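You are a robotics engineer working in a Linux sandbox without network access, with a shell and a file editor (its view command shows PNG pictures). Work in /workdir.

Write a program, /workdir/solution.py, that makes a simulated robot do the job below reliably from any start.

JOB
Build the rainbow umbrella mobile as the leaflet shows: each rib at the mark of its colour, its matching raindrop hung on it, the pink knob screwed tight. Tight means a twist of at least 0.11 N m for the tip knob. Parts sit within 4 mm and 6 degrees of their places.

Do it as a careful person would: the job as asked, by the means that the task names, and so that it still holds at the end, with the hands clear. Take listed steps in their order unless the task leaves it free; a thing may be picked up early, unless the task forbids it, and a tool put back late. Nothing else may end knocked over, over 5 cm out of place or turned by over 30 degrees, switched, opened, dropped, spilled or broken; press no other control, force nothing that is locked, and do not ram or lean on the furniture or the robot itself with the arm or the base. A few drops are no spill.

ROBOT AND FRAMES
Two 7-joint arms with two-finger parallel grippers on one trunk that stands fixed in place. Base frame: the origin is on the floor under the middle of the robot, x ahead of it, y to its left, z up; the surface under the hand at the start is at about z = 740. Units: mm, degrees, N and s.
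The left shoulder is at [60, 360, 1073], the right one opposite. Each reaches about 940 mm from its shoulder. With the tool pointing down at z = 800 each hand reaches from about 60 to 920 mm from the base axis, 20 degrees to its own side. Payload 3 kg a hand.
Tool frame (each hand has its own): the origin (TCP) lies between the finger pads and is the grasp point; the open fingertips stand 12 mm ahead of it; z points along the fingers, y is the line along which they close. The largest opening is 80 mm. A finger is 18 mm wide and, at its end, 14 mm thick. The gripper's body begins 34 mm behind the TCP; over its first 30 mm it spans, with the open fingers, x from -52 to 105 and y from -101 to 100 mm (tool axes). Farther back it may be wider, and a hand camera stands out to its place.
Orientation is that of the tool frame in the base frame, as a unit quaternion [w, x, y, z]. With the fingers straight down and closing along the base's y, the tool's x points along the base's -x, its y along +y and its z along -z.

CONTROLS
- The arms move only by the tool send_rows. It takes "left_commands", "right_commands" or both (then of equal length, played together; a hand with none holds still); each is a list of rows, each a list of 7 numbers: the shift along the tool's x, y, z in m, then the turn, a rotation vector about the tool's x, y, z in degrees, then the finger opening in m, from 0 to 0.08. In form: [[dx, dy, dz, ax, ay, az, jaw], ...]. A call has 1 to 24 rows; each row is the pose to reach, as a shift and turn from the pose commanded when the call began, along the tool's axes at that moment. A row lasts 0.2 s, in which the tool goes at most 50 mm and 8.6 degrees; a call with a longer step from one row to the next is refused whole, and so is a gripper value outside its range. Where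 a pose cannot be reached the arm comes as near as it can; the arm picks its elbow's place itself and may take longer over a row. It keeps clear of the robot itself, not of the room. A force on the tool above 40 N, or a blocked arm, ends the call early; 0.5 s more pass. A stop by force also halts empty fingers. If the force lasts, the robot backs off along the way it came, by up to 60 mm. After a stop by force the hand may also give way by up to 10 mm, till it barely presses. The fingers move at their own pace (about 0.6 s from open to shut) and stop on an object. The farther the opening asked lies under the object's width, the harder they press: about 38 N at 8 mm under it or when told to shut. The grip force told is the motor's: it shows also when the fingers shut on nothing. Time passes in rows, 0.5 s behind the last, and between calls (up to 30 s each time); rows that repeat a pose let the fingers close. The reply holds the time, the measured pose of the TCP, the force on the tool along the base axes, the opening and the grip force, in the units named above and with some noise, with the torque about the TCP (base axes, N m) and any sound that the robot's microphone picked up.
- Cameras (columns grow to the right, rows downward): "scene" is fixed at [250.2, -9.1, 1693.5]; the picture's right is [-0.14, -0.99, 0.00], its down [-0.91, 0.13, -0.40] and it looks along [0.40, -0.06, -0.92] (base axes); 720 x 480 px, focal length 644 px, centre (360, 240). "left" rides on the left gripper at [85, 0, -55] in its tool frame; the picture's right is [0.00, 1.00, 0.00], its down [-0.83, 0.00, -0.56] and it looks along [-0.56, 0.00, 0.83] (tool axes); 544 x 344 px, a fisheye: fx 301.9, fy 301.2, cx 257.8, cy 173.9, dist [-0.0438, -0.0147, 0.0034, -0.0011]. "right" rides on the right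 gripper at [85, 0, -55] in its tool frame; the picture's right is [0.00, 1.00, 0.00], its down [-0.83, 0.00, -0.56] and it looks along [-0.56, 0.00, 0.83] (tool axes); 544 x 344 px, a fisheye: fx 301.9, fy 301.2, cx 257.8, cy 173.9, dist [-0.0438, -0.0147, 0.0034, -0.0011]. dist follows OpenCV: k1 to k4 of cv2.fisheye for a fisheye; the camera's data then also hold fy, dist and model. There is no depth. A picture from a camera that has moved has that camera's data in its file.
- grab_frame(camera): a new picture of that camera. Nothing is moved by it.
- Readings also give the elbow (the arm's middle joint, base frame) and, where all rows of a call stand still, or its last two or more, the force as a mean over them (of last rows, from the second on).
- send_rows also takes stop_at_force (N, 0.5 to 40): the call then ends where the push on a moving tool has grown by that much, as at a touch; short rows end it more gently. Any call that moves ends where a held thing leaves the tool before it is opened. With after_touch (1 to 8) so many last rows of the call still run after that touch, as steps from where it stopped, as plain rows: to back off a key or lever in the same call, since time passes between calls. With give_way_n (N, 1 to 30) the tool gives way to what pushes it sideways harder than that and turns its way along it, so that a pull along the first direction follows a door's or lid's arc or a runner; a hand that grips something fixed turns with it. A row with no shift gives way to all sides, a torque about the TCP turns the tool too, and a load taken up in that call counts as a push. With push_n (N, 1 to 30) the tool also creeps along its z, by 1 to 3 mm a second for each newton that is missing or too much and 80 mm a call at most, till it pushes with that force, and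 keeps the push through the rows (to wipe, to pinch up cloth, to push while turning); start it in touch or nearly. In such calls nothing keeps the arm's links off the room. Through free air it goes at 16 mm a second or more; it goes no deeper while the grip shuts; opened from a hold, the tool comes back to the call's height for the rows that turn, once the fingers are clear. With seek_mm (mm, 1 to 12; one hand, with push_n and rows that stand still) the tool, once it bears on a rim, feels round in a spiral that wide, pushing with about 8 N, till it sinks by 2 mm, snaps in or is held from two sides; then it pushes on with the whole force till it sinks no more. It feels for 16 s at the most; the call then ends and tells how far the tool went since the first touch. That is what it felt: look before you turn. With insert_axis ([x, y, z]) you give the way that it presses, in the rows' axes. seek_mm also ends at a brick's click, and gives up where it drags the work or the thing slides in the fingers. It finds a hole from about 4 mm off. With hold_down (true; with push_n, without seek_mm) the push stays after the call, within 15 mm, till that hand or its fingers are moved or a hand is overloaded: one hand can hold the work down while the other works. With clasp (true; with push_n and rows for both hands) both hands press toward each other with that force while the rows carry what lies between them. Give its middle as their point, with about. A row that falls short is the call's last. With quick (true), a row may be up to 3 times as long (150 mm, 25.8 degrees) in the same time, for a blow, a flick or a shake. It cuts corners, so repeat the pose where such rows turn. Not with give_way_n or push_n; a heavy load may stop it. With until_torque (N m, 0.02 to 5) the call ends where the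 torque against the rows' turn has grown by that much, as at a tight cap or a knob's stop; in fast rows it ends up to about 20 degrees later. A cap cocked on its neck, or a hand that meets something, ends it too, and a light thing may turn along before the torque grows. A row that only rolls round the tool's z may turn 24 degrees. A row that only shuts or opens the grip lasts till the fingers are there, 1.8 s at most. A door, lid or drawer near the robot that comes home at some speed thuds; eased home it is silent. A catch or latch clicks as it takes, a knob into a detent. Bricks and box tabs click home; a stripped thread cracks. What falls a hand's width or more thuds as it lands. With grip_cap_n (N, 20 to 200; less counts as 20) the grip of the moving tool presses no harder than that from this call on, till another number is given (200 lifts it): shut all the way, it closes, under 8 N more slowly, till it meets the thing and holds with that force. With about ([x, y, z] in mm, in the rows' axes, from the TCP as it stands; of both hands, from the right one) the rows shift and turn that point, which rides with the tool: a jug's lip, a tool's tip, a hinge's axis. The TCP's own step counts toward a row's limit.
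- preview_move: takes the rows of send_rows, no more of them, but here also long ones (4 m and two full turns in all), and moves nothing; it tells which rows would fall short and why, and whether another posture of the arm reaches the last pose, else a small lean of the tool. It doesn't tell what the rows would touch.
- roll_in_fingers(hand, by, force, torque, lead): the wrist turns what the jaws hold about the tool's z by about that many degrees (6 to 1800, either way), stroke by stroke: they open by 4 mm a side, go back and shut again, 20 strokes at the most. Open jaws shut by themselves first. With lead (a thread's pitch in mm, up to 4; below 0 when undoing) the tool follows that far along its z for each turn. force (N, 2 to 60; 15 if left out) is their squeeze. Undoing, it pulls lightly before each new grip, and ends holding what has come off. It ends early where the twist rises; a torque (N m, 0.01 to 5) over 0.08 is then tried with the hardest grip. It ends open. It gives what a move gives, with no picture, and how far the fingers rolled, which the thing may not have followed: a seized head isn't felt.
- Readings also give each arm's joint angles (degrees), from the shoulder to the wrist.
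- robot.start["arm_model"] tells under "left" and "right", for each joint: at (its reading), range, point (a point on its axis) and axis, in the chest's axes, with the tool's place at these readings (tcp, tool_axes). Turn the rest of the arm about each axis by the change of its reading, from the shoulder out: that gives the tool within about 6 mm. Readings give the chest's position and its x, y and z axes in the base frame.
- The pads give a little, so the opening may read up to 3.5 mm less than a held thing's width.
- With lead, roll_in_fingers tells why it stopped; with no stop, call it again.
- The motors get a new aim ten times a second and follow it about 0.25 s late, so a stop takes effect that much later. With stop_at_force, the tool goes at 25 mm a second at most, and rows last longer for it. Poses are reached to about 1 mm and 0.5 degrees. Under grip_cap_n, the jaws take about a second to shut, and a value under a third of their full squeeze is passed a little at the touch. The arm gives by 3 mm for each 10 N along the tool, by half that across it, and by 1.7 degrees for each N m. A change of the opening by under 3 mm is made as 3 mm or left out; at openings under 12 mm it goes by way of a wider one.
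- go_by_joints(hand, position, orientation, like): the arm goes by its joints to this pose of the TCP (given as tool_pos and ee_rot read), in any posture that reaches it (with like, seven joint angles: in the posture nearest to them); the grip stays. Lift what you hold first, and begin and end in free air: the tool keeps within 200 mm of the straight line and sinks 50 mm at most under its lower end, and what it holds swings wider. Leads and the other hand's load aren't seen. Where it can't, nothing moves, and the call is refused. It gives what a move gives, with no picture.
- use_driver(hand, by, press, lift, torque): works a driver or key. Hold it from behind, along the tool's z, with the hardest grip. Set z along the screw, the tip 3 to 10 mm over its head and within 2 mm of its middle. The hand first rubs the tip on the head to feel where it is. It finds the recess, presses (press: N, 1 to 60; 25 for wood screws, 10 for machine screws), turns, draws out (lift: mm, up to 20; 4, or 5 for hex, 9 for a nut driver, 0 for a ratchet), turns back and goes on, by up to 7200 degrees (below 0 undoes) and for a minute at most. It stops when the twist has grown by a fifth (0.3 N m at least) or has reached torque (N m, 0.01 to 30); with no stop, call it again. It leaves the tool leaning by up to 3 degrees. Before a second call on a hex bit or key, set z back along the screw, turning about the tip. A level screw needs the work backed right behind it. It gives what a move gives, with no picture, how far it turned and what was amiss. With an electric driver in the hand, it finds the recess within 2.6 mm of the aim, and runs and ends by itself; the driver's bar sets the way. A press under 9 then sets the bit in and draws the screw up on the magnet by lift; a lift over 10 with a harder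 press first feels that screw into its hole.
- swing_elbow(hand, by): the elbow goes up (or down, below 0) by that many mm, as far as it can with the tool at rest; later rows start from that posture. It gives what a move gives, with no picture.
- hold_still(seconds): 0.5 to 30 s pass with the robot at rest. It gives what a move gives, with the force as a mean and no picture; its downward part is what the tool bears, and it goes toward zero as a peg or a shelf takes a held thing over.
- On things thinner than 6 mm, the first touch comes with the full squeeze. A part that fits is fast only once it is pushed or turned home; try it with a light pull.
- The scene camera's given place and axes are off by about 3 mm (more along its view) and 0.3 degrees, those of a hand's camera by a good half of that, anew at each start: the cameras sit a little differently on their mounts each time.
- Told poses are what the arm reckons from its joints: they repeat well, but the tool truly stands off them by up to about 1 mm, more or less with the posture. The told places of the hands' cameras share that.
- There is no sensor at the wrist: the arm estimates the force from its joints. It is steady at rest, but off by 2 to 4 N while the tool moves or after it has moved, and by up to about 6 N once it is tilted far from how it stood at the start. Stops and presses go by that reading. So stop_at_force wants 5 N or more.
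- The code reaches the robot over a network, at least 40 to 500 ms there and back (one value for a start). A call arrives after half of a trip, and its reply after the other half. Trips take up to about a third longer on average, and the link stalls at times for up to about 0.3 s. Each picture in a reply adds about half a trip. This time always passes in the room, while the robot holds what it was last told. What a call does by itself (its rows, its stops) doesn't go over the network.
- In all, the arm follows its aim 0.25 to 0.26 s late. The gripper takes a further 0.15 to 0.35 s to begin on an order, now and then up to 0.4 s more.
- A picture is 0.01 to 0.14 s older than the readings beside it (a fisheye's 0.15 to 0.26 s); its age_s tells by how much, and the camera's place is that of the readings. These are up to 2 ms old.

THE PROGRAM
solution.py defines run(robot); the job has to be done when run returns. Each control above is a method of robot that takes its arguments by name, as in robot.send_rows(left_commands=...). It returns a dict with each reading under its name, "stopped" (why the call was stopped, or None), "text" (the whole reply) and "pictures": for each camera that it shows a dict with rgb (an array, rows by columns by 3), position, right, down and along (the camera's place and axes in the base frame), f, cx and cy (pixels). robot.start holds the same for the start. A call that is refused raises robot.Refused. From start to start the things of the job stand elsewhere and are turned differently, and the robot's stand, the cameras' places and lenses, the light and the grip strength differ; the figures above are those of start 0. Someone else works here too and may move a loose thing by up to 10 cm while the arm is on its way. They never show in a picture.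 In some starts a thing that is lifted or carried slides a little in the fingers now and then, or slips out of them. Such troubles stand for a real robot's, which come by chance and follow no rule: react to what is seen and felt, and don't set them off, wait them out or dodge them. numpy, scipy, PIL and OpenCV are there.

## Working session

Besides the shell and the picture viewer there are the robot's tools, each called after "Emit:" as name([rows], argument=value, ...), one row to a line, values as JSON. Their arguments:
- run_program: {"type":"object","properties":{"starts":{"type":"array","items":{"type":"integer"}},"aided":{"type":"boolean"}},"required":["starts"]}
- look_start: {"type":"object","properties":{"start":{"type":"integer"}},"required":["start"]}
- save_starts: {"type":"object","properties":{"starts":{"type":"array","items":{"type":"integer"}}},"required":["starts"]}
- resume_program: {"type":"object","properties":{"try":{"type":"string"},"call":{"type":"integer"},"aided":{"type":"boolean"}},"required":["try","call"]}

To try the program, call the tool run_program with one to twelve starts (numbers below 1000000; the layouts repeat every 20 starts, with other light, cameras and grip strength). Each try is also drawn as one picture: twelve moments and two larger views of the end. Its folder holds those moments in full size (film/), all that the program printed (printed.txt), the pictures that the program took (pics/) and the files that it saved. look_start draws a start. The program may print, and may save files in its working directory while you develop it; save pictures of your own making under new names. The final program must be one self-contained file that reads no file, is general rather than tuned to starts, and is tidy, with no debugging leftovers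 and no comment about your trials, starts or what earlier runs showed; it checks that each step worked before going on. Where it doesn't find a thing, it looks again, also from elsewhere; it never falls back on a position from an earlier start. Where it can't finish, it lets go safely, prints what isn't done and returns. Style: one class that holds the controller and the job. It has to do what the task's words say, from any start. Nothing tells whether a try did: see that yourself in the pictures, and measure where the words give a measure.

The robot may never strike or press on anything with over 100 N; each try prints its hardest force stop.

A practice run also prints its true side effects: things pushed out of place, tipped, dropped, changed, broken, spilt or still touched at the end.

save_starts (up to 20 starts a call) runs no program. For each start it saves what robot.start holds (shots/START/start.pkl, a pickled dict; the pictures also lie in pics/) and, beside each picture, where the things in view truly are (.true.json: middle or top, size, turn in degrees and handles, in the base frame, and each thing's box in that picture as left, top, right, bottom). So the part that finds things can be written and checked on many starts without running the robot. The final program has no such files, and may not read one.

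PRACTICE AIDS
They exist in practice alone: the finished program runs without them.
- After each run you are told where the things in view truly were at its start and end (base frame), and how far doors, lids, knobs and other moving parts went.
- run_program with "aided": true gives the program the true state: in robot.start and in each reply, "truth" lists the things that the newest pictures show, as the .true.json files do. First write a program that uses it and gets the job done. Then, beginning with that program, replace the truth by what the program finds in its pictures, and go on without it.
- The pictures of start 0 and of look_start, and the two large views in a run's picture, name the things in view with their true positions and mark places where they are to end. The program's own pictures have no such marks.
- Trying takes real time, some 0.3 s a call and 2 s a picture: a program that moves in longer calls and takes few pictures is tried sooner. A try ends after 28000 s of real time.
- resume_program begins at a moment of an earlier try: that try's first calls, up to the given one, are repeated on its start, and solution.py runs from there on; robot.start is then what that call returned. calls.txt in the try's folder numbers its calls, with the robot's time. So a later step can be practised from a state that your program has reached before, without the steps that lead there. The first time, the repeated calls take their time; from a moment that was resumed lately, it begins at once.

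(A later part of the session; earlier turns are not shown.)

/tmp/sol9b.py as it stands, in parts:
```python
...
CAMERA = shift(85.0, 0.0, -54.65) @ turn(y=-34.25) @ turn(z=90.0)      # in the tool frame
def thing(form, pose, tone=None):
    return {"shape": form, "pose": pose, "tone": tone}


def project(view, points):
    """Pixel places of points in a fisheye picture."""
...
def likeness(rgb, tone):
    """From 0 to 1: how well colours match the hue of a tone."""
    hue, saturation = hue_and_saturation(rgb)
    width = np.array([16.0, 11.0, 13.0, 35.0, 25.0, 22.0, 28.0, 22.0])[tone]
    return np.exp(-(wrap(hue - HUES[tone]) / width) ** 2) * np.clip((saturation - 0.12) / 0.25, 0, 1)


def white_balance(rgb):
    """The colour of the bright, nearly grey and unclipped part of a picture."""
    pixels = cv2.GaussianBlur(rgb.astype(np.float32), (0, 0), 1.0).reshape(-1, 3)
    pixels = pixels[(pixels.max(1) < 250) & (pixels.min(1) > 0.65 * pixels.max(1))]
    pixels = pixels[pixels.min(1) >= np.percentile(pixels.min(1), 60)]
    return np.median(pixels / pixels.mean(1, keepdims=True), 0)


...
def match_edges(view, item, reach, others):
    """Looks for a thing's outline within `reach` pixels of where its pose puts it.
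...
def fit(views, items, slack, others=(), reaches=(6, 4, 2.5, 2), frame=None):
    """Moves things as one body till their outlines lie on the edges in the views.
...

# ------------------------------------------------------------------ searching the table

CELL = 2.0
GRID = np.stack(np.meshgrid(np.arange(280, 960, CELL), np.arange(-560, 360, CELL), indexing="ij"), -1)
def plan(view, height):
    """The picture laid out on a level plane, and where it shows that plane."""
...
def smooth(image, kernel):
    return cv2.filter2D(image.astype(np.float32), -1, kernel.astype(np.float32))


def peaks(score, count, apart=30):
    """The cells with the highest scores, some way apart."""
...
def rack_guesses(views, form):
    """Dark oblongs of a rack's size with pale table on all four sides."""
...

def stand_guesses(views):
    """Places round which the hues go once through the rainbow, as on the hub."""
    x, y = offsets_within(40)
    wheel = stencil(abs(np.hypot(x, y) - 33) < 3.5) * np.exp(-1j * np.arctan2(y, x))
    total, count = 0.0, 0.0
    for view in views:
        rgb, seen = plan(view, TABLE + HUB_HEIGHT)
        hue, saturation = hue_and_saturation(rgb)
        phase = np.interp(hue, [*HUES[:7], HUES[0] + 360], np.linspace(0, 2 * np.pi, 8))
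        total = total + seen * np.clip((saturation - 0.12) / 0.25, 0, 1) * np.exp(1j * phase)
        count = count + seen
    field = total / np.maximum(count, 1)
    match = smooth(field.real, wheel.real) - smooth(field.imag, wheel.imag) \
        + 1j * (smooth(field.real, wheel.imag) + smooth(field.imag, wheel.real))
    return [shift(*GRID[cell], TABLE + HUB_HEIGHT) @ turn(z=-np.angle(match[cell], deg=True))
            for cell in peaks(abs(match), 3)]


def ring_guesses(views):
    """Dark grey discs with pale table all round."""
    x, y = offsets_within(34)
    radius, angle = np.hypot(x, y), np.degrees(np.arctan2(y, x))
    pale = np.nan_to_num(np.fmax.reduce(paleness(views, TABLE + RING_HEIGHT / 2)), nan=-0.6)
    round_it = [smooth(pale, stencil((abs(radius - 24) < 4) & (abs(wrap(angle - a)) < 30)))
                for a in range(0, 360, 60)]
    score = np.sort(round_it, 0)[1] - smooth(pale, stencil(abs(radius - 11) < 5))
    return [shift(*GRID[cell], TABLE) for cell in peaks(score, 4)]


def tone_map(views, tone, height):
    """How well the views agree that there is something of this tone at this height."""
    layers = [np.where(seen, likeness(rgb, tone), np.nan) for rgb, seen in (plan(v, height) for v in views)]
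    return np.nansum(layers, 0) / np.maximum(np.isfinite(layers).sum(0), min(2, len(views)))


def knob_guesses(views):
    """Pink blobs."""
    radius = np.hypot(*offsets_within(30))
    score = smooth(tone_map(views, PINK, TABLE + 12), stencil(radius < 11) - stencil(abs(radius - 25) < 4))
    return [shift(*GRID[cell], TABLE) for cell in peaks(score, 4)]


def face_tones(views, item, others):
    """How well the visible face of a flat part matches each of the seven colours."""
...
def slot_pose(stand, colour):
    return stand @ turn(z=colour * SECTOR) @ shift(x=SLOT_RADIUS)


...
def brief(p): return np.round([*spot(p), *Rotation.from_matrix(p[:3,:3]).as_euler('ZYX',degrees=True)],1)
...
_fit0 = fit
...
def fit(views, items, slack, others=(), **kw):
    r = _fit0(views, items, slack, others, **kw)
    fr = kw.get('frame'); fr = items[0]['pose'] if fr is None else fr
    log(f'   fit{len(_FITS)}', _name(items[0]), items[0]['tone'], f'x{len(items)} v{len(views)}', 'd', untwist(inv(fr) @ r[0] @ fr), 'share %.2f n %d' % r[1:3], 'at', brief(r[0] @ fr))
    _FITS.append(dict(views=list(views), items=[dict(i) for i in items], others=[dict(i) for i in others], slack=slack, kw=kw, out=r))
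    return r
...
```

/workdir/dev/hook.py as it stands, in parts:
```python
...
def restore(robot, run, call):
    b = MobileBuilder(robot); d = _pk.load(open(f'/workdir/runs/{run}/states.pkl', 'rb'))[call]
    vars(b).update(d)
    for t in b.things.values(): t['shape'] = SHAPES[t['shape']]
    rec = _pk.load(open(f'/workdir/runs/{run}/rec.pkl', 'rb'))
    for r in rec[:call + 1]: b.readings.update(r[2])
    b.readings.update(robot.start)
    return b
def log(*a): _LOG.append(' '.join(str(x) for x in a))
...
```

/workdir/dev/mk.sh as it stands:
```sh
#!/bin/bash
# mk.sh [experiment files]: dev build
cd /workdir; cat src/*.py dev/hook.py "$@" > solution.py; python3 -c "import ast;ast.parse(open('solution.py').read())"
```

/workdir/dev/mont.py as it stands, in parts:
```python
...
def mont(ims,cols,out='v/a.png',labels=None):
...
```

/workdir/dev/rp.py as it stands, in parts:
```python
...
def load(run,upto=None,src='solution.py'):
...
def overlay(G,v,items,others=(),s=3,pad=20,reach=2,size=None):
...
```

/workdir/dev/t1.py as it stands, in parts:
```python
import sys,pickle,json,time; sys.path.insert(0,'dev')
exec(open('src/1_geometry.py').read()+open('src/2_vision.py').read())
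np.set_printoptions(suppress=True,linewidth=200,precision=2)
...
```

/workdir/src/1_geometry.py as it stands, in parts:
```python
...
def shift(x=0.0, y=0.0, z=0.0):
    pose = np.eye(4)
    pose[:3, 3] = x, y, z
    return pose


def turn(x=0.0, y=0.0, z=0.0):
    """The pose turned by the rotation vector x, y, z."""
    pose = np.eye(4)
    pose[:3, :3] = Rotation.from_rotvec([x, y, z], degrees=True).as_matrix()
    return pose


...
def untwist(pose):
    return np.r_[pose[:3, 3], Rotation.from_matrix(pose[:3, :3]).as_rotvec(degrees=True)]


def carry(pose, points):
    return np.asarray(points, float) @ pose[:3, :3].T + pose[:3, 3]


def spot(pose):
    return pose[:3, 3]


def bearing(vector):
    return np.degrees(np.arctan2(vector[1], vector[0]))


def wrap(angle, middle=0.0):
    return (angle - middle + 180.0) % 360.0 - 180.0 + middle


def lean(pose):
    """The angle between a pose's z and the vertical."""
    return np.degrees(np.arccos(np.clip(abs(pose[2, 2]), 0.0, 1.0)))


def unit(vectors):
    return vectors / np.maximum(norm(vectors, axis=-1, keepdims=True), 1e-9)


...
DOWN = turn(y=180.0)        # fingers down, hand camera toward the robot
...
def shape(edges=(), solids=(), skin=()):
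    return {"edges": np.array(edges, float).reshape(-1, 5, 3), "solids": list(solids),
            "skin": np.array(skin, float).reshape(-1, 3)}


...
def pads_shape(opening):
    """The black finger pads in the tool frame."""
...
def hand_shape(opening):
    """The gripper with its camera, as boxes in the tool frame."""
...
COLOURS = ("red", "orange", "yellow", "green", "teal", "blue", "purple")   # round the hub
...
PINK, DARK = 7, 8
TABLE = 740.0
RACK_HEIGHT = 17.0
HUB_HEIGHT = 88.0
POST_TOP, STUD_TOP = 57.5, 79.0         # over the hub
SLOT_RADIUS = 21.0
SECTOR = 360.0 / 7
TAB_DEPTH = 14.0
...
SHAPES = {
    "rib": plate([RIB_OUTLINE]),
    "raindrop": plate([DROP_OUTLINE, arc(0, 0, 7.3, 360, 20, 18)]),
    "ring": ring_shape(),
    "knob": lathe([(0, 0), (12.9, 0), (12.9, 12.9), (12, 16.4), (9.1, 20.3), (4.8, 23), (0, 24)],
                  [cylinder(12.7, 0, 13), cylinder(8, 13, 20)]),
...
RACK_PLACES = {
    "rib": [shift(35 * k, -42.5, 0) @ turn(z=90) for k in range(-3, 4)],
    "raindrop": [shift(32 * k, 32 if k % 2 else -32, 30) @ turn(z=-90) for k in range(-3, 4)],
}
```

```bash
cd /workdir; python3 - <<'E'
s=open('src/2_vision.py').read()
a=s.index('def stand_guesses'); b=s.index('def ring_guesses')
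s=s[:a]+'''def tone_maps(views, height):
    """For each tone, how well the views agree that there is something of it at this height."""
    total, count = 0.0, 0
    for view in views:
        rgb, seen = plan(view, height)
        total, count = total + seen * likeness(rgb, np.arange(8)[:, None, None]), count + seen
    return (total / np.maximum(count, min(2, len(views)))).astype(np.float32)


def pattern_guesses(probes, height, count):
    """Level poses that bring each probe (a map, x, y) onto a high value of its map."""
    best, yaws = np.full(GRID.shape[:2], -np.inf), np.zeros(GRID.shape[:2])
    for yaw in range(0, 360, 5):
        score = sum(np.roll(layer, -np.int32(np.round(carry(turn(z=yaw), (x, y, 0))[:2] / CELL)), (0, 1))
                    for layer, x, y in probes)
        yaws[score > best] = yaw
        best = np.maximum(best, score)
    return [shift(*GRID[cell], height) @ turn(z=yaws[cell]) for cell in peaks(best, count, 12)]


def stand_guesses(views, ribs):
    """Poses at which the hub's marks and the mounted ribs show their colours."""
    probes = []
    for height, radii in ((0, (100, 108)), (20, (50, 84)), (44, (20, 54))):
        maps = [cv2.GaussianBlur(layer, (0, 0), 1.0) for layer in tone_maps(views, HUB_TOP + height)]
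        places = [(k, radius, 0) for k in ribs for radius in radii]
        places += [(k, 33, side) for k in range(7) for side in (-14, 14) if height == 0]
        probes += [(maps[k], *carry(turn(z=k * SECTOR + side), (radius, 0, 0))[:2])
                   for k, radius, side in places]
    return pattern_guesses(probes, HUB_TOP, 4)


'''+s[b:]
a=s.index('def tone_map(views'); b=s.index('def knob_guesses')
s=s[:a]+s[b:]
s=s.replace("score = smooth(tone_map(views, PINK, TABLE + 12),","score = smooth(tone_maps(views, TABLE + 12)[PINK],")
open('src/2_vision.py','w').write(s)
g=open('src/1_geometry.py').read()
g=g.replace("HUB_HEIGHT = 88.0","HUB_TOP = TABLE + 88.0")
open('src/1_geometry.py','w').write(g)
E
dev/mk.sh; cat > /tmp/sg.py <<'E'
import sys,time; sys.path.insert(0,'dev')
from rp import *
G=load('009_start7',src='/tmp/sol9b.py'); F=G['_FITS']
N={}; exec(open('solution.py').read(),N); globals().update({k:v for k,v in N.items() if k not in ('show','load')})
def test(views,ribs):
    t=time.time(); out=[]
    gs=stand_guesses(views,ribs); t1=time.time()-t
    for g in gs:
        items=[thing(SHAPES['stand'],g)]+[thing(SHAPES['rib'],slot_pose(g,k)@turn(y=1.2),k) for k in ribs]
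        m,sh,n=_fit0(views,items,[8,8,.7,.1,.1,6],reaches=(16,10,6,4,2.5,2))
        out.append((brief(g)[[0,1,3]],brief(m@g)[[0,1,3]],round(sh,2),n))
    print('%.1f %.1f'%(t1,time.time()-t),*out[:3])
test(F[2]['views'],[])
for i,r in ((26,1),(31,2),(36,3),(41,4),(51,6),(60,7),(64,7),(65,7),(68,7),(73,7),(78,7),(83,7)): print(i,end=' '); test(F[i]['views'],range(r))
E
python3 /tmp/sg.py
```

```text
0.9 1.2 (array([664., -96., -90.]), array([664.4, -96.1, -88.3]), np.float64(0.99), np.int64(807)) (array([ 744.,  102., -115.]), array([ 738.2,  105.9, -114.7]), np.float64(0.11), np.int64(92)) (array([714., 102., 145.]), array([704.1, 100.4, 149.1]), np.float64(0.1), np.int64(84))
26 0.3 0.5 (array([588., -88., -75.]), array([585.8, -87.7, -72.9]), np.float64(0.98), np.int64(319)) (array([ 608., -148.,  110.]), array([ 606.7, -155.3,  107.5]), np.float64(0.27), np.int64(79)) (array([578., -80., -70.]), array([585.7, -87.7, -72.9]), np.float64(0.98), np.int64(318))
31 0.3 0.5 (array([588., -86., -75.]), array([585.7, -87.4, -72.9]), np.float64(0.76), np.int64(305)) (array([576., -88., -70.]), array([585.6, -87.4, -72.9]), np.float64(0.76), np.int64(304)) (array([600., -86., -80.]), array([585.7, -87.4, -72.9]), np.float64(0.76), np.int64(304))
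36 0.4 0.6 (array([588., -84., -75.]), array([585.2, -87.5, -72.9]), np.float64(0.83), np.int64(408)) (array([580., -94., -70.]), array([585.2, -87.5, -72.9]), np.float64(0.83), np.int64(408)) (array([576., -78., -80.]), array([585.2, -87.5, -72.9]), np.float64(0.83), np.int64(408))
41 0.4 0.7 (array([584., -84., -75.]), array([585.2, -87.2, -72.8]), np.float64(0.87), np.int64(444)) (array([586., -96., -70.]), array([585.2, -87.2, -72.8]), np.float64(0.88), np.int64(446)) (array([572., -92., -80.]), array([585.2, -87.2, -72.8]), np.float64(0.88), np.int64(446))
51 0.5 1.0 (array([586., -84., -70.]), array([585.3, -85.6, -71.3]), np.float64(0.86), np.int64(512)) (array([598., -90., -75.]), array([585.3, -85.6, -71.3]), np.float64(0.86), np.int64(513)) (array([594., -74., -65.]), array([585.3, -85.6, -71.3]), np.float64(0.85), np.int64(511))
60 0.5 1.2 (array([586., -86., -70.]), array([585.7, -85.6, -71.5]), np.float64(0.78), np.int64(725)) (array([588., -74., -75.]), array([585.7, -85.6, -71.5]), np.float64(0.78), np.int64(724)) (array([598., -82., -75.]), array([585.7, -85.6, -71.5]), np.float64(0.78), np.int64(724))
64 0.5 1.1 (array([584., -86., -70.]), array([584.6, -86.7, -69.5]), np.float64(0.77), np.int64(714)) (array([596., -86., -75.]), array([584.6, -86.7, -69.5]), np.float64(0.77), np.int64(714)) (array([584., -74., -65.]), array([584.6, -86.7, -69.5]), np.float64(0.77), np.int64(712))
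65 0.5 1.0 (array([586., -86., -85.]), array([584.3, -85.4, -86.8]), np.float64(0.79), np.int64(730)) (array([574., -86., -90.]), array([584.3, -85.4, -86.8]), np.float64(0.79), np.int64(729)) (array([584., -74., -85.]), array([584.3, -85.4, -86.8]), np.float64(0.79), np.int64(731))
68 0.5 1.0 (array([602., -26., -90.]), array([584. , -84. , -86.8]), np.float64(0.69), np.int64(377)) (array([590., -84., -90.]), array([584. , -84.2, -86.8]), np.float64(0.72), np.int64(386)) (array([600., -38., -95.]), array([588.7, -65.4, -90.4]), np.float64(0.2), np.int64(116))
73 0.5 1.1 (array([556., -44., -90.]), array([584.2, -84.8, -86.9]), np.float64(0.64), np.int64(342)) (array([574., -64., -90.]), array([584.2, -84.9, -86.9]), np.float64(0.64), np.int64(343)) (array([548., -34., -90.]), array([573. , -73.7, -85.7]), np.float64(0.24), np.int64(136))
78 0.5 1.1 (array([566., -76., -95.]), array([584.4, -84.7, -86.9]), np.float64(0.73), np.int64(383)) (array([578., -78., -90.]), array([584.4, -84.7, -86.9]), np.float64(0.73), np.int64(381)) (array([530., -82., -90.]), array([584.4, -84.7, -86.9]), np.float64(0.73), np.int64(383))
83 0.5 1.1 (array([ 548., -120.,  -95.]), array([571.1, -94.1, -94.1]), np.float64(0.22), np.int64(129)) (array([ 552., -108.,  -95.]), array([584.3, -84.2, -86.9]), np.float64(0.76), np.int64(394)) (array([ 542., -132.,  -90.]), array([578.9, -91.9, -87.7]), np.float64(0.32), np.int64(175))
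```

```bash
cd /workdir; cat > src/3_job.py <<'E'


# ------------------------------------------------------------------ the job

HANDS = ("left", "right")
OTHER = {"left": "right", "right": "left"}
SIDE = {"left": 1.0, "right": -1.0}
SHOULDER = {"left": np.array([60.0, 360.0]), "right": np.array([60.0, -360.0])}
REACH = 800.0               # from a shoulder, over the table
CLEAR_HEIGHT = 945.0        # above all that stands on the table
ELBOW_ROOM = 178.0          # round the stand's axis, for a hand beside the ribs
TIGHT = 0.11
NOTCH = shift(80.6, 0.0, -2.2)      # a hanging raindrop's hole, in its rib's frame
DROP_LEAN = 15.0
TRIES = 5


class Trouble(Exception):
    """A step did not work."""


def kind_of(name):
    return name.split()[-1]


def slot_pose(stand, colour):
    return stand @ turn(z=colour * SECTOR) @ shift(x=SLOT_RADIUS)


def upright(pose, height):
    return shift(*spot(pose)[:2], height) @ turn(z=bearing(pose[:3, 0]))


def apart(a, b):
    """The level distance between two poses."""
    return norm(spot(a)[:2] - spot(b)[:2])


class MobileBuilder:
    def __init__(self, robot):
        self.robot = robot
        self.readings = dict(robot.start)
        self.opening = {hand: 80.0 for hand in HANDS}
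        self.mount = {hand: np.eye(4) for hand in HANDS}    # corrections of the cameras' places
        self.white = {}
        self.things = {}
        self.held = {}              # hand: the name of what it holds, and the tool in that thing's frame
        self.mounted = ["stand"]    # the stand and all that is on it
        self.site = None            # where the mobile is built

    # -------------------------------------------------------------- moving

    def tool(self, hand):
        w, x, y, z = self.readings[hand + "_ee_rot"]
        pose = shift(*self.readings[hand + "_tool_pos"])
        pose[:3, :3] = Rotation.from_quat([x, y, z, w]).as_matrix()
        return pose

    def width(self, hand):
        return self.readings[hand + "_grip_width"]

    def pose(self, name):
        return self.things[name]["pose"]

    def set_pose(self, name, pose):
        motion = pose @ inv(self.pose(name))
        for key in self.mounted if name == "stand" else [name]:
            self.things[key]["pose"] = motion @ self.pose(key)

    def call(self, control, **arguments):
        reply = getattr(self.robot, control)(**arguments)
        self.readings.update(reply)
        for hand, (name, grip) in self.held.items():
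            self.set_pose(name, self.tool(hand) @ inv(grip))
        return reply

    def wrist(self, hand, pose):
        """The middle of the wrist's range at this place, as a turn about the vertical."""
        return bearing(spot(pose)[:2] - SHOULDER[hand]) - 57.0 * SIDE[hand]

    def yaw(self, hand, pose):
        return wrap(bearing(pose[:3, 1]) - 90.0, self.wrist(hand, pose))

    def strain(self, hand, pose):
        """Below 1 where the arm reaches a pose, and the smaller the more easily."""
        return max(norm(spot(pose @ shift(z=-210))[:2] - SHOULDER[hand]) / REACH,
                   abs(self.yaw(hand, pose) - self.wrist(hand, pose)) / 165.0)

    def send(self, hand, poses, start=None, **options):
        """Plays poses as rows; tells whether they all ran."""
        start = self.tool(hand) if start is None else start
        rows = [[*(step[:3] / 1000), *step[3:], self.opening[hand] / 1000]
                for step in (untwist(inv(start) @ pose) for pose in poses)]
        reply = self.call("send_rows", **{hand + "_commands": np.array(rows).tolist()}, **options)
        miss = untwist(inv(poses[-1]) @ self.tool(hand))
        return not reply["stopped"] and norm(miss[:3]) < 12.0 and norm(miss[3:]) < 4.0

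    def leg(self, hand, start, goal, speed):
        """The poses of a straight move that eases in and out."""
        swing = self.yaw(hand, goal) - self.yaw(hand, start)
        tilt = untwist(inv(start) @ turn(z=-swing) @ goal)[3:]
        way = spot(goal) - spot(start)
        count = int(max(norm(way) / (0.2 * speed), (abs(swing) + norm(tilt)) / 8.2) + 2.0)
        pace = np.minimum(np.minimum(np.arange(1, count + 1), np.arange(count, 0, -1)) / 2.0, 1.0)
        return [shift(*(spot(start) + part * way)) @ turn(z=part * swing) @ shift(*-spot(start))
                @ start @ turn(*(part * tilt)) for part in np.cumsum(pace) / pace.sum()]

    def move(self, hand, *goals, speed=220.0, **options):
        """Goes through the goals on straight ways; tells whether the hand got there."""
        poses = [self.tool(hand)]
        for goal in goals:
            poses += self.leg(hand, poses[-1], goal, speed)
        poses.append(poses[-1])
        for chunk in np.array_split(np.arange(1, len(poses)), int(np.ceil((len(poses) - 1) / 21))):
            if not self.send(hand, [poses[k] for k in chunk], poses[chunk[0] - 1], **options):
                return False
        return True

    def go(self, hand, *goals, **options):
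        if not self.move(hand, *goals, **options):
            raise Trouble(f"the {hand} hand did not get where it should")

    def settle(self, hand, goal):
        """Goes to a pose in free air and makes up for what the arm falls short."""
        for _ in range(3):
            self.go(hand, goal, speed=50.0)
            if apart(self.tool(hand), goal) < 0.35:
                break

    def rise(self, hand, height):
        self.go(hand, self.tool(hand) @ shift(z=-height), speed=70.0)

    def over(self, hand, pose):
        """The pose lifted till the hand and its load clear all that is on the table."""
        load = 70.0 if hand in self.held and kind_of(self.held[hand][0]) in ("rib", "raindrop") else 15.0
        return shift(z=max(CLEAR_HEIGHT + load - pose[2, 3], 0.0)) @ pose

    def travel(self, hand, goal):
        """Up, across and down."""
        corners = [self.over(hand, pose) for pose in (self.tool(hand), goal)
                   if self.over(hand, pose)[2, 3] > pose[2, 3] + 3.0]
        self.go(hand, *corners, goal)

    def park(self, hand):
        rest = shift(340.0, 400.0 * SIDE[hand], 1130.0) @ DOWN
        if apart(self.tool(hand), rest) > 30.0:
            self.travel(hand, rest)

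    def set_fingers(self, hand, opening):
        self.opening[hand] = opening
        self.send(hand, [self.tool(hand)] * 2)

    def hold(self, hand, name):
        """Notes that the hand holds a thing, which the fingers have centred between them."""
        pose = inv(self.tool(hand)) @ self.pose(name)
        normal = pose[:3, 1] if kind_of(name) in ("rib", "raindrop") else unit(np.cross(pose[:3, 2], (1, 0, 0)))
        pose[:3, :3] = turn(*np.degrees(np.cross(normal, (0, np.sign(normal[1]), 0))))[:3, :3] @ pose[:3, :3]
        pose[1, 3] = 0.0
        self.held[hand] = name, inv(pose)
        self.set_pose(name, self.tool(hand) @ pose)

    def release(self, hand, opening):
        self.held.pop(hand, None)
        self.set_fingers(hand, opening)

    def tool_for(self, hand, pose):
        """Where the tool has to be for the part that it holds to be at `pose`."""
        return pose @ self.held[hand][1]

    def room(self, pose, opening, skip):
        """The least gap between the hand, as it comes along its z, and the things round it."""
        points = carry(inv(pose), np.vstack([carry(item["pose"], item["shape"]["skin"])
                                             for name, item in self.things.items() if name not in skip]))
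        gaps = [np.maximum(low - [0, 0, 1000] - points, points - high)
                for _, low, high, _ in hand_shape(opening)["solids"]]
        return min((norm(np.maximum(gap, 0), axis=1) + np.minimum(gap.max(1), 0)).min() for gap in gaps)

    def overreach(self, pose):
        """How far the hand goes behind the racks, where the leaflet leans back."""
        corners = carry(pose, [(0, 101, -36), (0, -101, -36), (106, 0, -38), (-53, 0, -42)])
        behind = corners[:, 0] - self.pose("rib rack")[0, 3] - 0.65 * (corners[:, 2] - TABLE)
        return max(behind.max() - 125.0, 0.0)

    # -------------------------------------------------------------- seeing

    def look(self, hand):
        picture = self.call("grab_frame", camera=hand)["pictures"][hand]
        u, _, v = np.linalg.svd(np.array([picture["right"], picture["down"], picture["along"]]).T)
        told = shift(*picture["position"])
        told[:3, :3] = u @ v
        tool = told @ inv(CAMERA)
        if hand not in self.white:
            self.white[hand] = white_balance(picture["rgb"])
        return {"rgb": (picture["rgb"] / self.white[hand]).astype(np.float32),
                "pose": tool @ self.mount[hand] @ CAMERA, "tool": tool, "hand": hand,
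                "opening": self.width(hand), "focal": np.array([picture["f"], picture["fy"]]),
                "centre": np.array([picture["cx"], picture["cy"]]) - 0.5, "dist": list(picture["dist"]),
                "hands": [thing(hand_shape(self.width(h)), self.tool(h)) for h in HANDS]}

    def calibrate(self, hand, views):
        """Finds how the camera sits on the hand from the finger pads in its pictures."""
        own = [{**view, "pose": CAMERA, "hands": []} for view in views]
        motion, share, _ = fit(own, [thing(pads_shape(views[0]["opening"]), np.eye(4), DARK)],
                               [2, 2, 2, 0.2, 0.2, 0.2], reaches=(12, 8, 4, 2, 2), frame=shift(*spot(CAMERA)))
        if share < 0.5:
            raise Trouble(f"the {hand} camera does not show its fingers")
        self.mount[hand] = inv(motion)
        for view in views:
            view["pose"] = view["tool"] @ self.mount[hand] @ CAMERA

    def match(self, views, names, slack, guess=None, **options):
        """Fits known things as one body; gives the first one's pose, the share and the points found."""
        guess = self.pose(names[0]) if guess is None else guess
        step = guess @ inv(self.pose(names[0]))
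        items = [{**self.things[name], "pose": step @ self.pose(name)} for name in names]
        others = [item for name, item in self.things.items() if name not in names]
        motion, share, found = fit(views, items, slack, others, **options)
        return motion @ guess, share, found

    def locate(self, views, name, slack, least=0.6, **options):
        """Corrects the pose of a thing that is about where it is thought to be; tells whether it is."""
        pose, share, _ = self.match(views, self.mounted if name == "stand" else [name], slack, **options)
        if share > least:
            self.set_pose(name, pose)
        return share > least

    def find_rack(self, views, kind):
        best = 0.0, None, None
        for guess in rack_guesses(views, SHAPES[kind + " rack"]):
            parts = [thing(SHAPES[kind], guess @ place) for place in RACK_PLACES[kind]]
            votes = np.array([face_tones(views, part, [p for p in parts if p is not part]) for part in parts])
            for part, tone in zip(parts, linear_sum_assignment(-votes)[1]):
                part["tone"] = tone
            motion, share, _ = fit(views, parts, [6, 6, 1, 0.1, 0.1, 3], reaches=(8, 6, 4, 3, 2), frame=guess)
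            if share > best[0]:
                best = share, motion @ guess, [{**part, "pose": motion @ part["pose"]} for part in parts]
        share, rack, parts = best
        if share > 0.4:
            self.things[kind + " rack"] = thing(SHAPES[kind + " rack"], rack)
            self.things.update({f"{COLOURS[part['tone']]} {kind}": part for part in parts})
        return share > 0.4

    def find(self, views, name):
        """Searches the whole table for the stand, the ring or the knob; tells whether it is there."""
        self.things.setdefault(name, thing(SHAPES[name], np.eye(4), {"ring": DARK, "knob": PINK}.get(name)))
        if name == "stand":
            ribs = [self.things[key]["tone"] for key in self.mounted if kind_of(key) == "rib"]
            names, guesses = self.mounted, stand_guesses(views, ribs)
        else:
            names, guesses = [name], {"ring": ring_guesses, "knob": knob_guesses}[name](views)
        slack = [8, 8, 0.3, 0.1, 0.1, 6 if name == "stand" else 0.1]
        matches = [self.match(views, names, slack, guess, reaches=(14, 9, 6, 4, 2.5, 2)) for guess in guesses]
        pose, share, _ = max(matches, key=lambda match: match[2] * (match[1] > 0.55))
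        if share > 0.55:
            self.set_pose(name, upright(pose, guesses[0][2, 3]))
        return share > 0.55

    def see_stand(self, view):
        """Makes sure of the stand's pose, last by its hub alone, as the ribs have play."""
        self.set_pose("stand", upright(self.pose("stand"), HUB_TOP))
        if not (self.locate([view], "stand", [3, 3, 0.3, 0.1, 0.1, 2], 0.55) or self.find([view], "stand")):
            raise Trouble("the stand is not to be seen")
        pose, share, found = self.match([view], ["stand"], [1, 1, 0.5, 0.1, 0.1, 1], reaches=(3, 2, 2))
        if share > 0.6 and found > 30:
            self.set_pose("stand", pose)

    def survey(self):
        views = []
        for hand, y in (("left", 110.0), ("right", -230.0)):
            own = []
            for x, tilt in ((540.0, 0.0), (620.0, 28.0)):
                self.travel(hand, shift(x, y, 1060.0) @ turn(y=tilt) @ DOWN)
                own.append(self.look(hand))
            self.calibrate(hand, own)
            views += own
            self.park(hand)
        for kind in ("rib", "raindrop"):
            if not self.find_rack(views, kind):
                raise Trouble(f"the {kind}s were not found")
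        for name in ("stand", "ring", "knob"):
            if not self.find(views, name):
                raise Trouble(f"the {name} was not found")
        x, y, _ = spot(self.pose("rib rack"))
        y = (y + self.pose("raindrop rack")[1, 3]) / 2 - 2.0
        reached = [SHOULDER[hand][0] + np.sqrt((REACH - beyond) ** 2 - (y - SHOULDER[hand][1]) ** 2)
                   for hand, beyond in (("left", 55.0), ("right", 180.0))]
        self.site = shift(min(x - 50.0, *reached), y, HUB_TOP)

    # -------------------------------------------------------------- picking up and setting down

    def grips(self, name):
        """The ways to take a thing, as tool poses in its frame, and its width between the fingers."""
        kind, down = kind_of(name), turn(x=180)
        if kind == "rib":
            return [shift(17, 0, 49) @ turn(x=angle) @ down for angle in (0, -6, 6)], 4.0
        if kind == "raindrop":
            return [shift(z=35) @ turn(z=angle) @ down for angle in (0, 180)], 4.0
        if kind != "stand":
            height, width = {"ring": (14.5, 36.0), "knob": (16.0, 25.0)}[kind]
        elif "knob" in self.mounted:
            height, width = KNOB_SEAT + 16.0, 25.0
        elif len(self.mounted) > 1:
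            height, width = (KNOB_SEAT if "ring" in self.mounted else RING_SEAT) + 14.0, 5.0
        else:
            height, width = 48.0, 14.0
        return [shift(z=height) @ turn(z=angle) @ down for angle in range(0, 360, 15)], width

    def best_grip(self, name, hands, goal=None):
        """The hand and the grip with the most room, also at `goal`, and that room."""
        grips, width = self.grips(name)
        skip = self.mounted if name == "stand" else [name]
        places, options = [self.pose(name)] + ([] if goal is None else [goal]), []
        for rank, grip in enumerate(grips):
            poses = [place @ grip for place in places]
            room = min(self.room(pose, width + 14.0, skip) for pose in poses)
            for hand in hands:
                strain = max(self.strain(hand, pose) for pose in poses)
                swing = abs(self.yaw(hand, poses[0]) - self.yaw(hand, self.tool(hand)))
                if strain < 1.0:
                    merit = min(room, 12.0) - 0.1 * self.overreach(poses[0]) - 0.05 * lean(poses[0])
                    options.append((merit - strain - 0.002 * swing, rank, hand, room))
        if not options:
            raise Trouble(f"the {name} is out of reach")
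        _, rank, hand, room = max(options)
        return hand, grips[rank], room

    def see_before_grip(self, view, name):
        """Finds a thing from close by; tells whether it is where it was thought to be."""
        before, kind = self.pose(name), kind_of(name)
        if kind == "stand":
            self.see_stand(view)
        elif kind in ("ring", "knob"):
            if not (self.locate([view], name, [3, 3, 0.3, 0.1, 0.1, 0.1]) or self.find([view], name)):
                raise Trouble(f"the {name} is not to be seen")
        else:
            row = [name] + [key for key in self.things
                            if kind_of(key) == kind and key not in [name, *self.mounted]]
            pose, share, _ = self.match([view], row, [2, 2, 1, 0.1, 0.1, 0.5])
            if not self.locate([view], name, [0.5, 0.5, 0.3, 1, 1, 1], guess=pose if share > 0.5 else None,
                               reaches=(3, 2, 2)):
                raise Trouble(f"the {name} is not to be seen")
        return apart(before, self.pose(name)) < 8.0

    def pick(self, name, hands=HANDS, goal=None):
        """Grips a thing; gives the hand that holds it."""
        width = self.grips(name)[1]
        for _ in range(3):
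            hand, grip, room = self.best_grip(name, hands, goal)
            if room < 2.0:
                raise Trouble(f"there is no room to take the {name}")
            self.park(OTHER[hand])
            self.opening[hand] = width + 14.0
            self.travel(hand, shift(z=50.0) @ self.pose(name) @ grip)
            if self.see_before_grip(self.look(hand), name):
                break
        else:
            raise Trouble(f"the {name} does not stay put")
        self.go(hand, self.pose(name) @ grip, speed=25.0, stop_at_force=8.0)
        self.set_fingers(hand, 0.0)
        if abs(self.width(hand) - width) > 2.5:
            raise Trouble(f"the {name} is not between the fingers")
        self.hold(hand, name)
        return hand

    def set_down(self, hand, pose):
        """Puts a round part on the table."""
        name = self.held[hand][0]
        self.travel(hand, self.tool_for(hand, shift(z=15.0) @ pose))
        self.move(hand, self.tool_for(hand, shift(z=-1.0) @ pose), speed=15.0, stop_at_force=7.0)
        self.release(hand, self.width(hand) + 14.0)
        self.set_pose(name, pose)

    def free_place(self, name):
        """The nearest place on the table at which a round part is out of the mobile's way."""
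        rack, now = self.pose("rib rack"), self.pose(name)
        places = [shift(rack[0, 3] - 150.0, self.site[1, 3] + y, TABLE) for y in range(-320, 281, 40)]
        for place in sorted(places, key=lambda place: apart(place, now)):
            place = place @ turn(z=bearing(now[:3, 0]))
            others = [self.pose(key) for key in ("ring", "knob", "stand") if key != name]
            if apart(place, self.site) > ELBOW_ROOM and min(apart(place, other) for other in others) > 85.0:
                return place
        raise Trouble(f"there is no free place for the {name}")

    def move_stand(self, goal):
        """Carries the stand just above the table."""
        hand = self.pick("stand", goal=goal)
        self.go(hand, shift(z=7.0) @ self.tool(hand), speed=25.0)
        self.move(hand, self.tool_for(hand, shift(z=7.0) @ goal), speed=25.0, stop_at_force=10.0)
        self.go(hand, shift(z=-7.5) @ self.tool(hand), speed=15.0)
        self.release(hand, self.width(hand) + 24.0)
        self.rise(hand, 60.0)
        self.see_stand(self.look(hand))

    def set_stand(self):
        """Brings the stand to the site, turned so that the left wrist reaches all its slots."""
        for _ in range(3):
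            stand = self.pose("stand")
            yaw = bearing(stand[:3, 0])
            error = (self.wrist("left", self.site) - yaw) % SECTOR - SECTOR / 2
            if apart(stand, self.site) < 12.0 and (abs(error) < 7.0 or len(self.mounted) > 7):
                return
            self.move_stand(self.site @ turn(z=yaw + error))
        raise Trouble("the stand does not get to its place")

    def clear_site(self):
        """Sets the ring and the knob aside where they would end under the ribs or in the stand's way."""
        start = spot(self.pose("stand"))
        way = [shift(*(start + part * (spot(self.site) - start))) for part in np.linspace(0, 1, 9)]
        for name in ("knob", "ring"):
            if apart(self.pose(name), self.site) < ELBOW_ROOM \
                    or min(apart(self.pose(name), pose) for pose in way) < 92.0:
                place = self.free_place(name)
                self.set_down(self.pick(name, goal=place), place)

    # -------------------------------------------------------------- what is in the hand

    def check_grip(self, hand, view):
        """Makes sure of how the held part sits in the fingers; tells whether it is as it was."""
        name = self.held[hand][0]
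        if self.width(hand) < 1.5:
            raise Trouble(f"the {name} has slipped out")
        if name in ("ring", "knob"):
            steady = self.locate([view], name, [3, 0.5, 3, 0.3, 6, 0.1], frame=self.tool(hand),
                                 reaches=(12, 8, 4, 2, 2))
        else:
            step = far_end_shift(view, self.things[name])
            steady = step is not None and norm(step) < 1.3
            if steady:
                self.set_pose(name, shift(*step) @ self.pose(name))
        self.hold(hand, name)
        return steady

    def gauge(self, hand):
        """Shows a flat part that has slid in the fingers to the other hand's camera."""
        name, other, side = self.held[hand][0], OTHER[hand], SIDE[hand]
        station = shift(self.site[0, 3], self.site[1, 3] + 120.0 * side, 1020.0)
        self.travel(hand, station @ DOWN)
        self.travel(other, station @ shift(-15.0, -165.0 * side, 75.0) @ turn(z=90.0 * side) @ turn(y=-34) @ DOWN)
        view, tool = self.look(other), self.tool(hand)
        self.park(other)
        matches = [self.match([view], [name], [8, 0.8, 8, 0.3, 15, 0.3], tool @ turn(y=angle) @ inv(self.held[hand][1]),
                              frame=tool, reaches=(12, 8, 5, 3, 2)) for angle in range(-40, 41, 10)]
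        pose, share, _ = max(matches, key=lambda match: match[2])
        if share < 0.55:
            raise Trouble(f"the {name} is not to be made out in the fingers")
        self.set_pose(name, pose)
        self.hold(hand, name)
        step = far_end_shift(self.look(hand), self.things[name])
        if step is not None:
            self.set_pose(name, shift(*step) @ self.pose(name))
            self.hold(hand, name)

    def bring(self, hand, place):
        """Brings the held part to `place()`, which moves with the stand, and looks at both."""
        for _ in range(3):
            self.travel(hand, self.over(hand, self.tool_for(hand, place())))
            view = self.look(hand)
            self.see_stand(view)
            if self.check_grip(hand, view):
                self.go(hand, self.tool_for(hand, place()))
                view = self.look(hand)
                self.see_stand(view)
                if self.check_grip(hand, view):
                    return view
            self.gauge(hand)
        raise Trouble(f"the {self.held[hand][0]} keeps sliding in the fingers")

    def insert(self, hand, seat, depth):
        """Lowers the held part `depth` into its seat; on the rim it feels for the way in."""
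        name = self.held[hand][0]
        self.settle(hand, self.tool_for(hand, shift(z=depth + 6.0) @ seat))
        self.move(hand, self.tool_for(hand, shift(z=-1.5) @ seat), speed=8.0, stop_at_force=7.0)
        if self.pose(name)[2, 3] - seat[2, 3] > depth - 4.0:
            self.send(hand, [self.tool(hand)] * 4, push_n=10.0, seek_mm=4.0,
                      insert_axis=(-self.tool(hand)[2, :3]).tolist())
        if self.pose(name)[2, 3] - seat[2, 3] > depth - 7.0:
            raise Trouble(f"the {name} did not go in")

    # -------------------------------------------------------------- the leaflet's steps

    def on_axis(self, hand, height):
        """The pose for a held round part over the hub, with the camera looking between two ribs."""
        stand = self.pose("stand")
        gap = (self.wrist(hand, stand) + 180.0 - bearing(stand[:3, 0])) // SECTOR + 0.5
        pose = upright(stand, stand[2, 3] + height)
        return pose @ turn(z=gap * SECTOR - bearing(self.held[hand][1][:3, 0]))

    def mount_rib(self, name):
        def slot():
            return slot_pose(self.pose("stand"), self.things[name]["tone"])

        self.set_stand()
        hand = self.pick(name, ["left"])
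        self.rise(hand, 25.0)
        self.bring(hand, lambda: slot() @ shift(0.0, 8.0, 40.0))
        self.insert(hand, slot(), TAB_DEPTH)
        self.release(hand, 16.0)
        self.rise(hand, 45.0)
        view = self.look(hand)
        self.see_stand(view)
        if not self.locate([view], name, [1, 1, 1, 3, 3, 3], guess=slot() @ turn(y=1.2)):
            raise Trouble(f"the {name} does not stand in its slot")
        self.mounted.append(name)

    def put_ring(self, name):
        hand = self.pick(name)
        self.bring(hand, lambda: self.on_axis(hand, STUD_TOP + 25.0))
        seat = self.on_axis(hand, RING_SEAT)
        self.insert(hand, seat, STUD_TOP - RING_SEAT)
        self.release(hand, 50.0)
        self.rise(hand, 50.0)
        view = self.look(hand)
        self.see_stand(view)
        if not self.locate([view], name, [1, 1, 1, 2, 2, 0.1], guess=seat):
            raise Trouble("the ring does not lie on the ribs")
        self.mounted.append(name)

    def screw_knob(self, name):
        hand = self.pick(name)
        self.bring(hand, lambda: self.on_axis(hand, STUD_TOP + 25.0))
        seat = self.on_axis(hand, KNOB_SEAT)
        self.settle(hand, self.tool_for(hand, self.on_axis(hand, STUD_TOP + 6.0)))
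        if self.move(hand, self.tool_for(hand, seat), speed=5.0, stop_at_force=6.0):
            raise Trouble("the knob missed the stud")
        start = self.tool(hand)
        del self.held[hand]
        for by in (360, 1800, 1800):
            reply = self.call("roll_in_fingers", hand=hand, by=by, force=15.0, torque=0.18, lead=1.4)
            self.opening[hand] = 42.0
            self.locate([self.look(hand)], name, [1, 1, 3, 0.3, 0.3, 0.1], reaches=(14, 8, 4, 2, 2))
            self.go(hand, shift(*spot(self.pose(name))[:2], seat[2, 3] + 17.0) @ shift(*-spot(start)) @ start)
            if reply["stopped"]:
                break
        self.set_fingers(hand, 0.0)
        for _ in range(2):
            self.move(hand, self.tool(hand) @ turn(z=3), self.tool(hand) @ turn(z=6), self.tool(hand) @ turn(z=9))
            self.call("hold_still", seconds=1.0)
        self.set_fingers(hand, 42.0)
        self.call("hold_still", seconds=1.0)
        self.mounted.append(name)
        self.rise(hand, 60.0)
        self.see_stand(self.look(hand))

    def hang_raindrop(self, name):
        rib = name.replace("raindrop", "rib")

        def hook(out, up):
            poses = [self.pose(rib) @ NOTCH @ shift(out, 0.0, up) @ turn(y=DROP_LEAN) @ turn(z=side)
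                     for side in (-90, 90)]
            return min(poses, key=lambda pose: abs(self.yaw(hand, self.tool_for(hand, pose))
                                                   - self.wrist(hand, self.pose("stand"))))

        self.set_stand()
        hand = self.pick(name, ["right"])
        self.rise(hand, 25.0)
        view = self.bring(hand, lambda: hook(28.0, 6.5))
        if not self.locate([view], rib, [1, 1, 0.5, 1, 1.5, 1], reaches=(5, 3, 2, 2)):
            raise Trouble(f"the {rib} is not to be seen")
        self.settle(hand, self.tool_for(hand, hook(19.0, 6.5)))
        self.look(hand)
        self.go(hand, self.tool_for(hand, hook(0.0, 6.5)), speed=8.0, stop_at_force=5.0)
        self.look(hand)
        self.go(hand, self.tool_for(hand, hook(0.0, 0.7)), speed=10.0)
        hanging = hook(0.0, 0.0)
        self.release(hand, 12.0)
        self.opening[hand] = 22.0
        self.rise(hand, 40.0)
        if not self.locate([self.look(hand)], name, [2, 2, 2, 5, 5, 5],
                           guess=upright(hanging, hanging[2, 3])):
            raise Trouble(f"the {name} does not hang on its rib")
        self.mounted.append(name)

    def run(self):
        self.survey()
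        self.clear_site()
        steps = [(self.mount_rib, colour + " rib") for colour in COLOURS]
        steps += [(self.put_ring, "ring"), (self.screw_knob, "knob")]
        steps += [(self.hang_raindrop, colour + " raindrop") for colour in COLOURS]
        for step, name in steps:
            step(name)
        for hand in HANDS:
            self.park(hand)


def run(robot):
    MobileBuilder(robot).run()
E
python3 - <<'E'
s=open('/workdir/src/2_vision.py').read()
s=s.replace('''

# ------------------------------------------------------------------ searching the table''','''

def far_end_shift(view, item):
    """The shift that puts the far end of a held flat part where the hand's camera sees it, if it does."""
    points, slopes, offsets, weights = match_edges(view, item, 9, [])
    across = abs(unit(slopes) @ view["tool"][:3, 1]) < 0.5
    rows = project(view, points)[:, 1]
    end = across & (rows < rows.min(initial=1000.0) + 1.5) & (weights > 0.6)
    if np.count_nonzero(end) < 3:
        return None
    return np.median(slopes[end] * (offsets[end] / norm(slopes[end], axis=1) ** 2)[:, None], 0)


# ------------------------------------------------------------------ searching the table''')
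open('/workdir/src/2_vision.py','w').write(s)
g=open('/workdir/src/1_geometry.py').read()
g=g.replace("POST_TOP, STUD_TOP = 57.5, 79.0         # over the hub","POST_TOP, RING_SEAT, KNOB_SEAT, STUD_TOP = 57.0, 58.0, 70.0, 79.0      # over the hub")
open('/workdir/src/1_geometry.py','w').write(g)
E
dev/mk.sh; cat > /tmp/fe.py <<'E'
import sys,time; sys.path.insert(0,'dev')
from rp import *
G=load('009_start7',src='/tmp/sol9b.py'); F=G['_FITS']
N={}; exec(open('solution.py').read(),N); globals().update({k:v for k,v in N.items() if k not in ('show','load')})
for i,f in enumerate(F):
    v=f['views'][0]
    if len(f['views'])==1 and v['opening']<5 and f['items'][0]['shape'] is G['SHAPES']['stand']:
        for o in f['others']:
            if norm(spot(o['pose'])-spot(v['tool']))<60 and o['tone'] is not None:
                st=far_end_shift(v,o); pts=match_edges(v,o,9,[])[0]
                print(i,o['tone'],None if st is None else v['tool'][:3,:3].T@st, project(v,pts)[:,1].min().round())
E
python3 /tmp/fe.py
```

```text
25 0 [-0.23 -0.   -0.02] 25.0
30 1 [-0.44 -0.   -0.04] 25.0
35 2 [-0.55  0.   -0.05] 25.0
40 3 [-0.1  -0.   -0.01] 25.0
45 4 [-0.15 -0.   -0.01] 24.0
50 5 [0.02 0.   0.  ] 27.0
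55 6 [-0.01 -0.   -0.  ] 25.0
68 0 [1.18 0.   0.66] 148.0
73 1 [0.19 0.   0.11] 145.0
78 2 [-0.07 -0.   -0.04] 142.0
83 3 [-0.37 -0.   -0.2 ] 144.0
88 4 [ 2.49 -0.01  1.38] 145.0
93 5 None 147.0
98 6 [-0.07 -0.   -0.04] 144.0
```

```bash
cd /workdir; cat >> /tmp/fe.py <<'E'
ims=[];lab=[]
for i in (68,73,78,83,88,93,98):
    f=F[i]; v=f['views'][0]
    for o in f['others']:
        if norm(spot(o['pose'])-spot(v['tool']))<60 and o['tone'] is not None:
            ims.append(overlay(G,v,[o],s=3,pad=25,reach=9)); lab.append(i)
mont(ims,7,labels=lab)
E
python3 /tmp/fe.py >/dev/null
```

```text
(no output)
```

View /workdir/v/a.png

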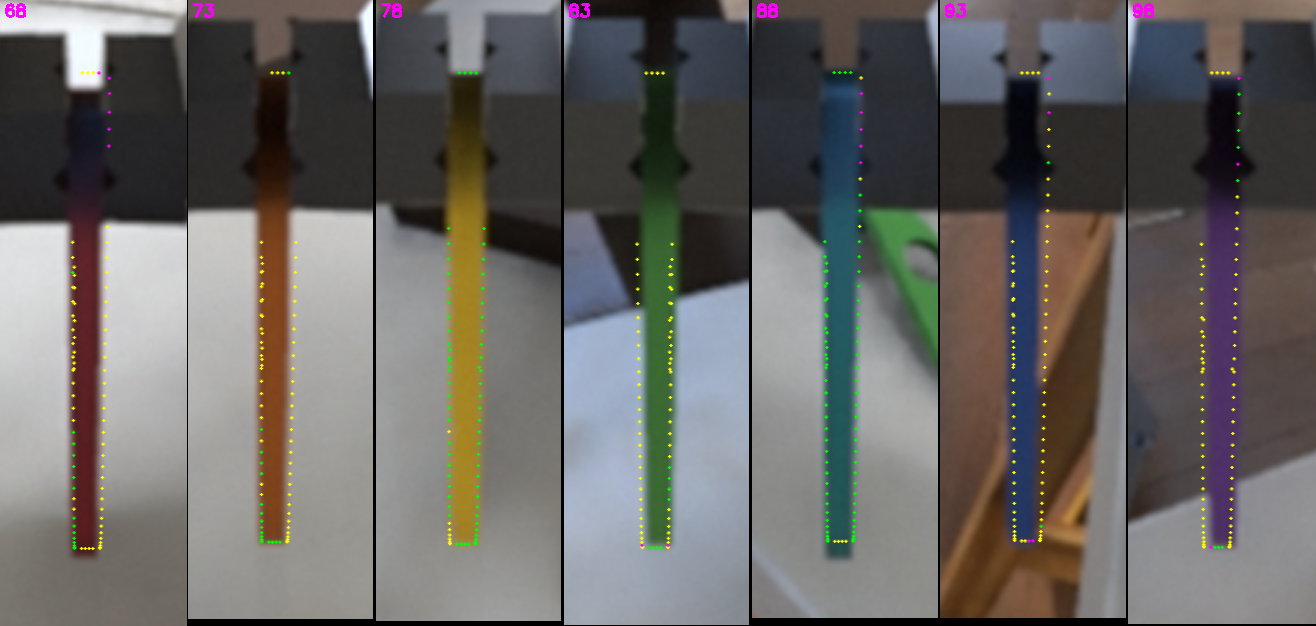

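```bash
cd /workdir; cat > dev/x3.py <<'E'
def experiment(robot):
    b=restore(robot,'009_start7',181); b.site=shift(585,-85,828)
    for c in COLOURS:
        log('=====',c)
        try: b.hang_raindrop(c+' raindrop')
        except Trouble as e:
            log('TROUBLE',e); print(c,e); b.held.clear(); b.release('right',20); b.rise('right',40); b.things.pop(c+' raindrop')
    b.park('right')
E
dev/mk.sh dev/x3.py
```

```text
(no output)
```

Emit:
resume_program(try="009_start7", call=181)

```text
start 7: the program ran to its end; ended at 774 s after 136 calls; force stops 0; side effects: none; picture: runs/010_start7/film.png
truly, at the start (base frame, mm): mobile stand middle [665.0, -96.0, 824.0], turned 156.0 degrees; umbrella rib middle [595.0, 133.0, 779.0], turned 90.0 degrees; raindrop pendant middle [700.0, -337.0, 784.0], turned -90.0 degrees; umbrella rib middle [700.0, 133.0, 779.0], turned 90.0 degrees; raindrop pendant middle [764.0, -337.0, 784.0], turned -90.0 degrees; umbrella rib middle [805.0, 133.0, 779.0], turned 90.0 degrees; raindrop pendant middle [604.0, -273.0, 784.0], turned -90.0 degrees; umbrella rib middle [665.0, 133.0, 779.0], turned 90.0 degrees; raindrop pendant middle [668.0, -273.0, 784.0], turned -90.0 degrees; umbrella rib middle [770.0, 133.0, 779.0], turned 90.0 degrees; raindrop pendant middle [732.0, -273.0, 784.0], turned -90.0 degrees; umbrella rib middle [630.0, 133.0, 779.0], turned 90.0 degrees; raindrop pendant middle [796.0, -273.0, 784.0], turned -90.0 degrees; umbrella rib middle [735.0, 133.0, 779.0], turned 90.0 degrees; raindrop pendant middle [636.0, -337.0, 784.0], turned -90.0 degrees; crown ring middle [538.0, -11.0, 746.0], turned 65.0 degrees
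truly, at the end (base frame, mm): mobile stand middle [585.0, -84.0, 824.0], turned 173.0 degrees; umbrella rib middle [605.0, -143.0, 850.0], turned -71.0 degrees; raindrop pendant middle [619.0, -182.0, 821.0], turned -161.0 degrees; umbrella rib middle [644.0, -105.0, 850.0], turned -19.0 degrees; raindrop pendant middle [683.0, -118.0, 821.0], turned -107.0 degrees; umbrella rib middle [638.0, -51.0, 850.0], turned 32.0 degrees; raindrop pendant middle [729.0, -44.0, 742.0], turned -70.0 degrees; umbrella rib middle [593.0, -22.0, 849.0], turned 83.0 degrees; raindrop pendant middle [599.0, 26.0, 824.0], turned -6.0 degrees; umbrella rib middle [542.0, -40.0, 850.0], turned 134.0 degrees; raindrop pendant middle [512.0, -10.0, 821.0], turned -135.0 degrees; umbrella rib middle [523.0, -90.0, 850.0], turned -175.0 degrees; raindrop pendant middle [482.0, -94.0, 821.0], turned -85.0 degrees; umbrella rib middle [552.0, -136.0, 850.0], turned -122.0 degrees; raindrop pendant middle [529.0, -172.0, 821.0], turned -36.0 degrees; crown ring middle [585.0, -83.0, 892.0], turned 67.0 degrees
yellow the right hand did not get where it should
```

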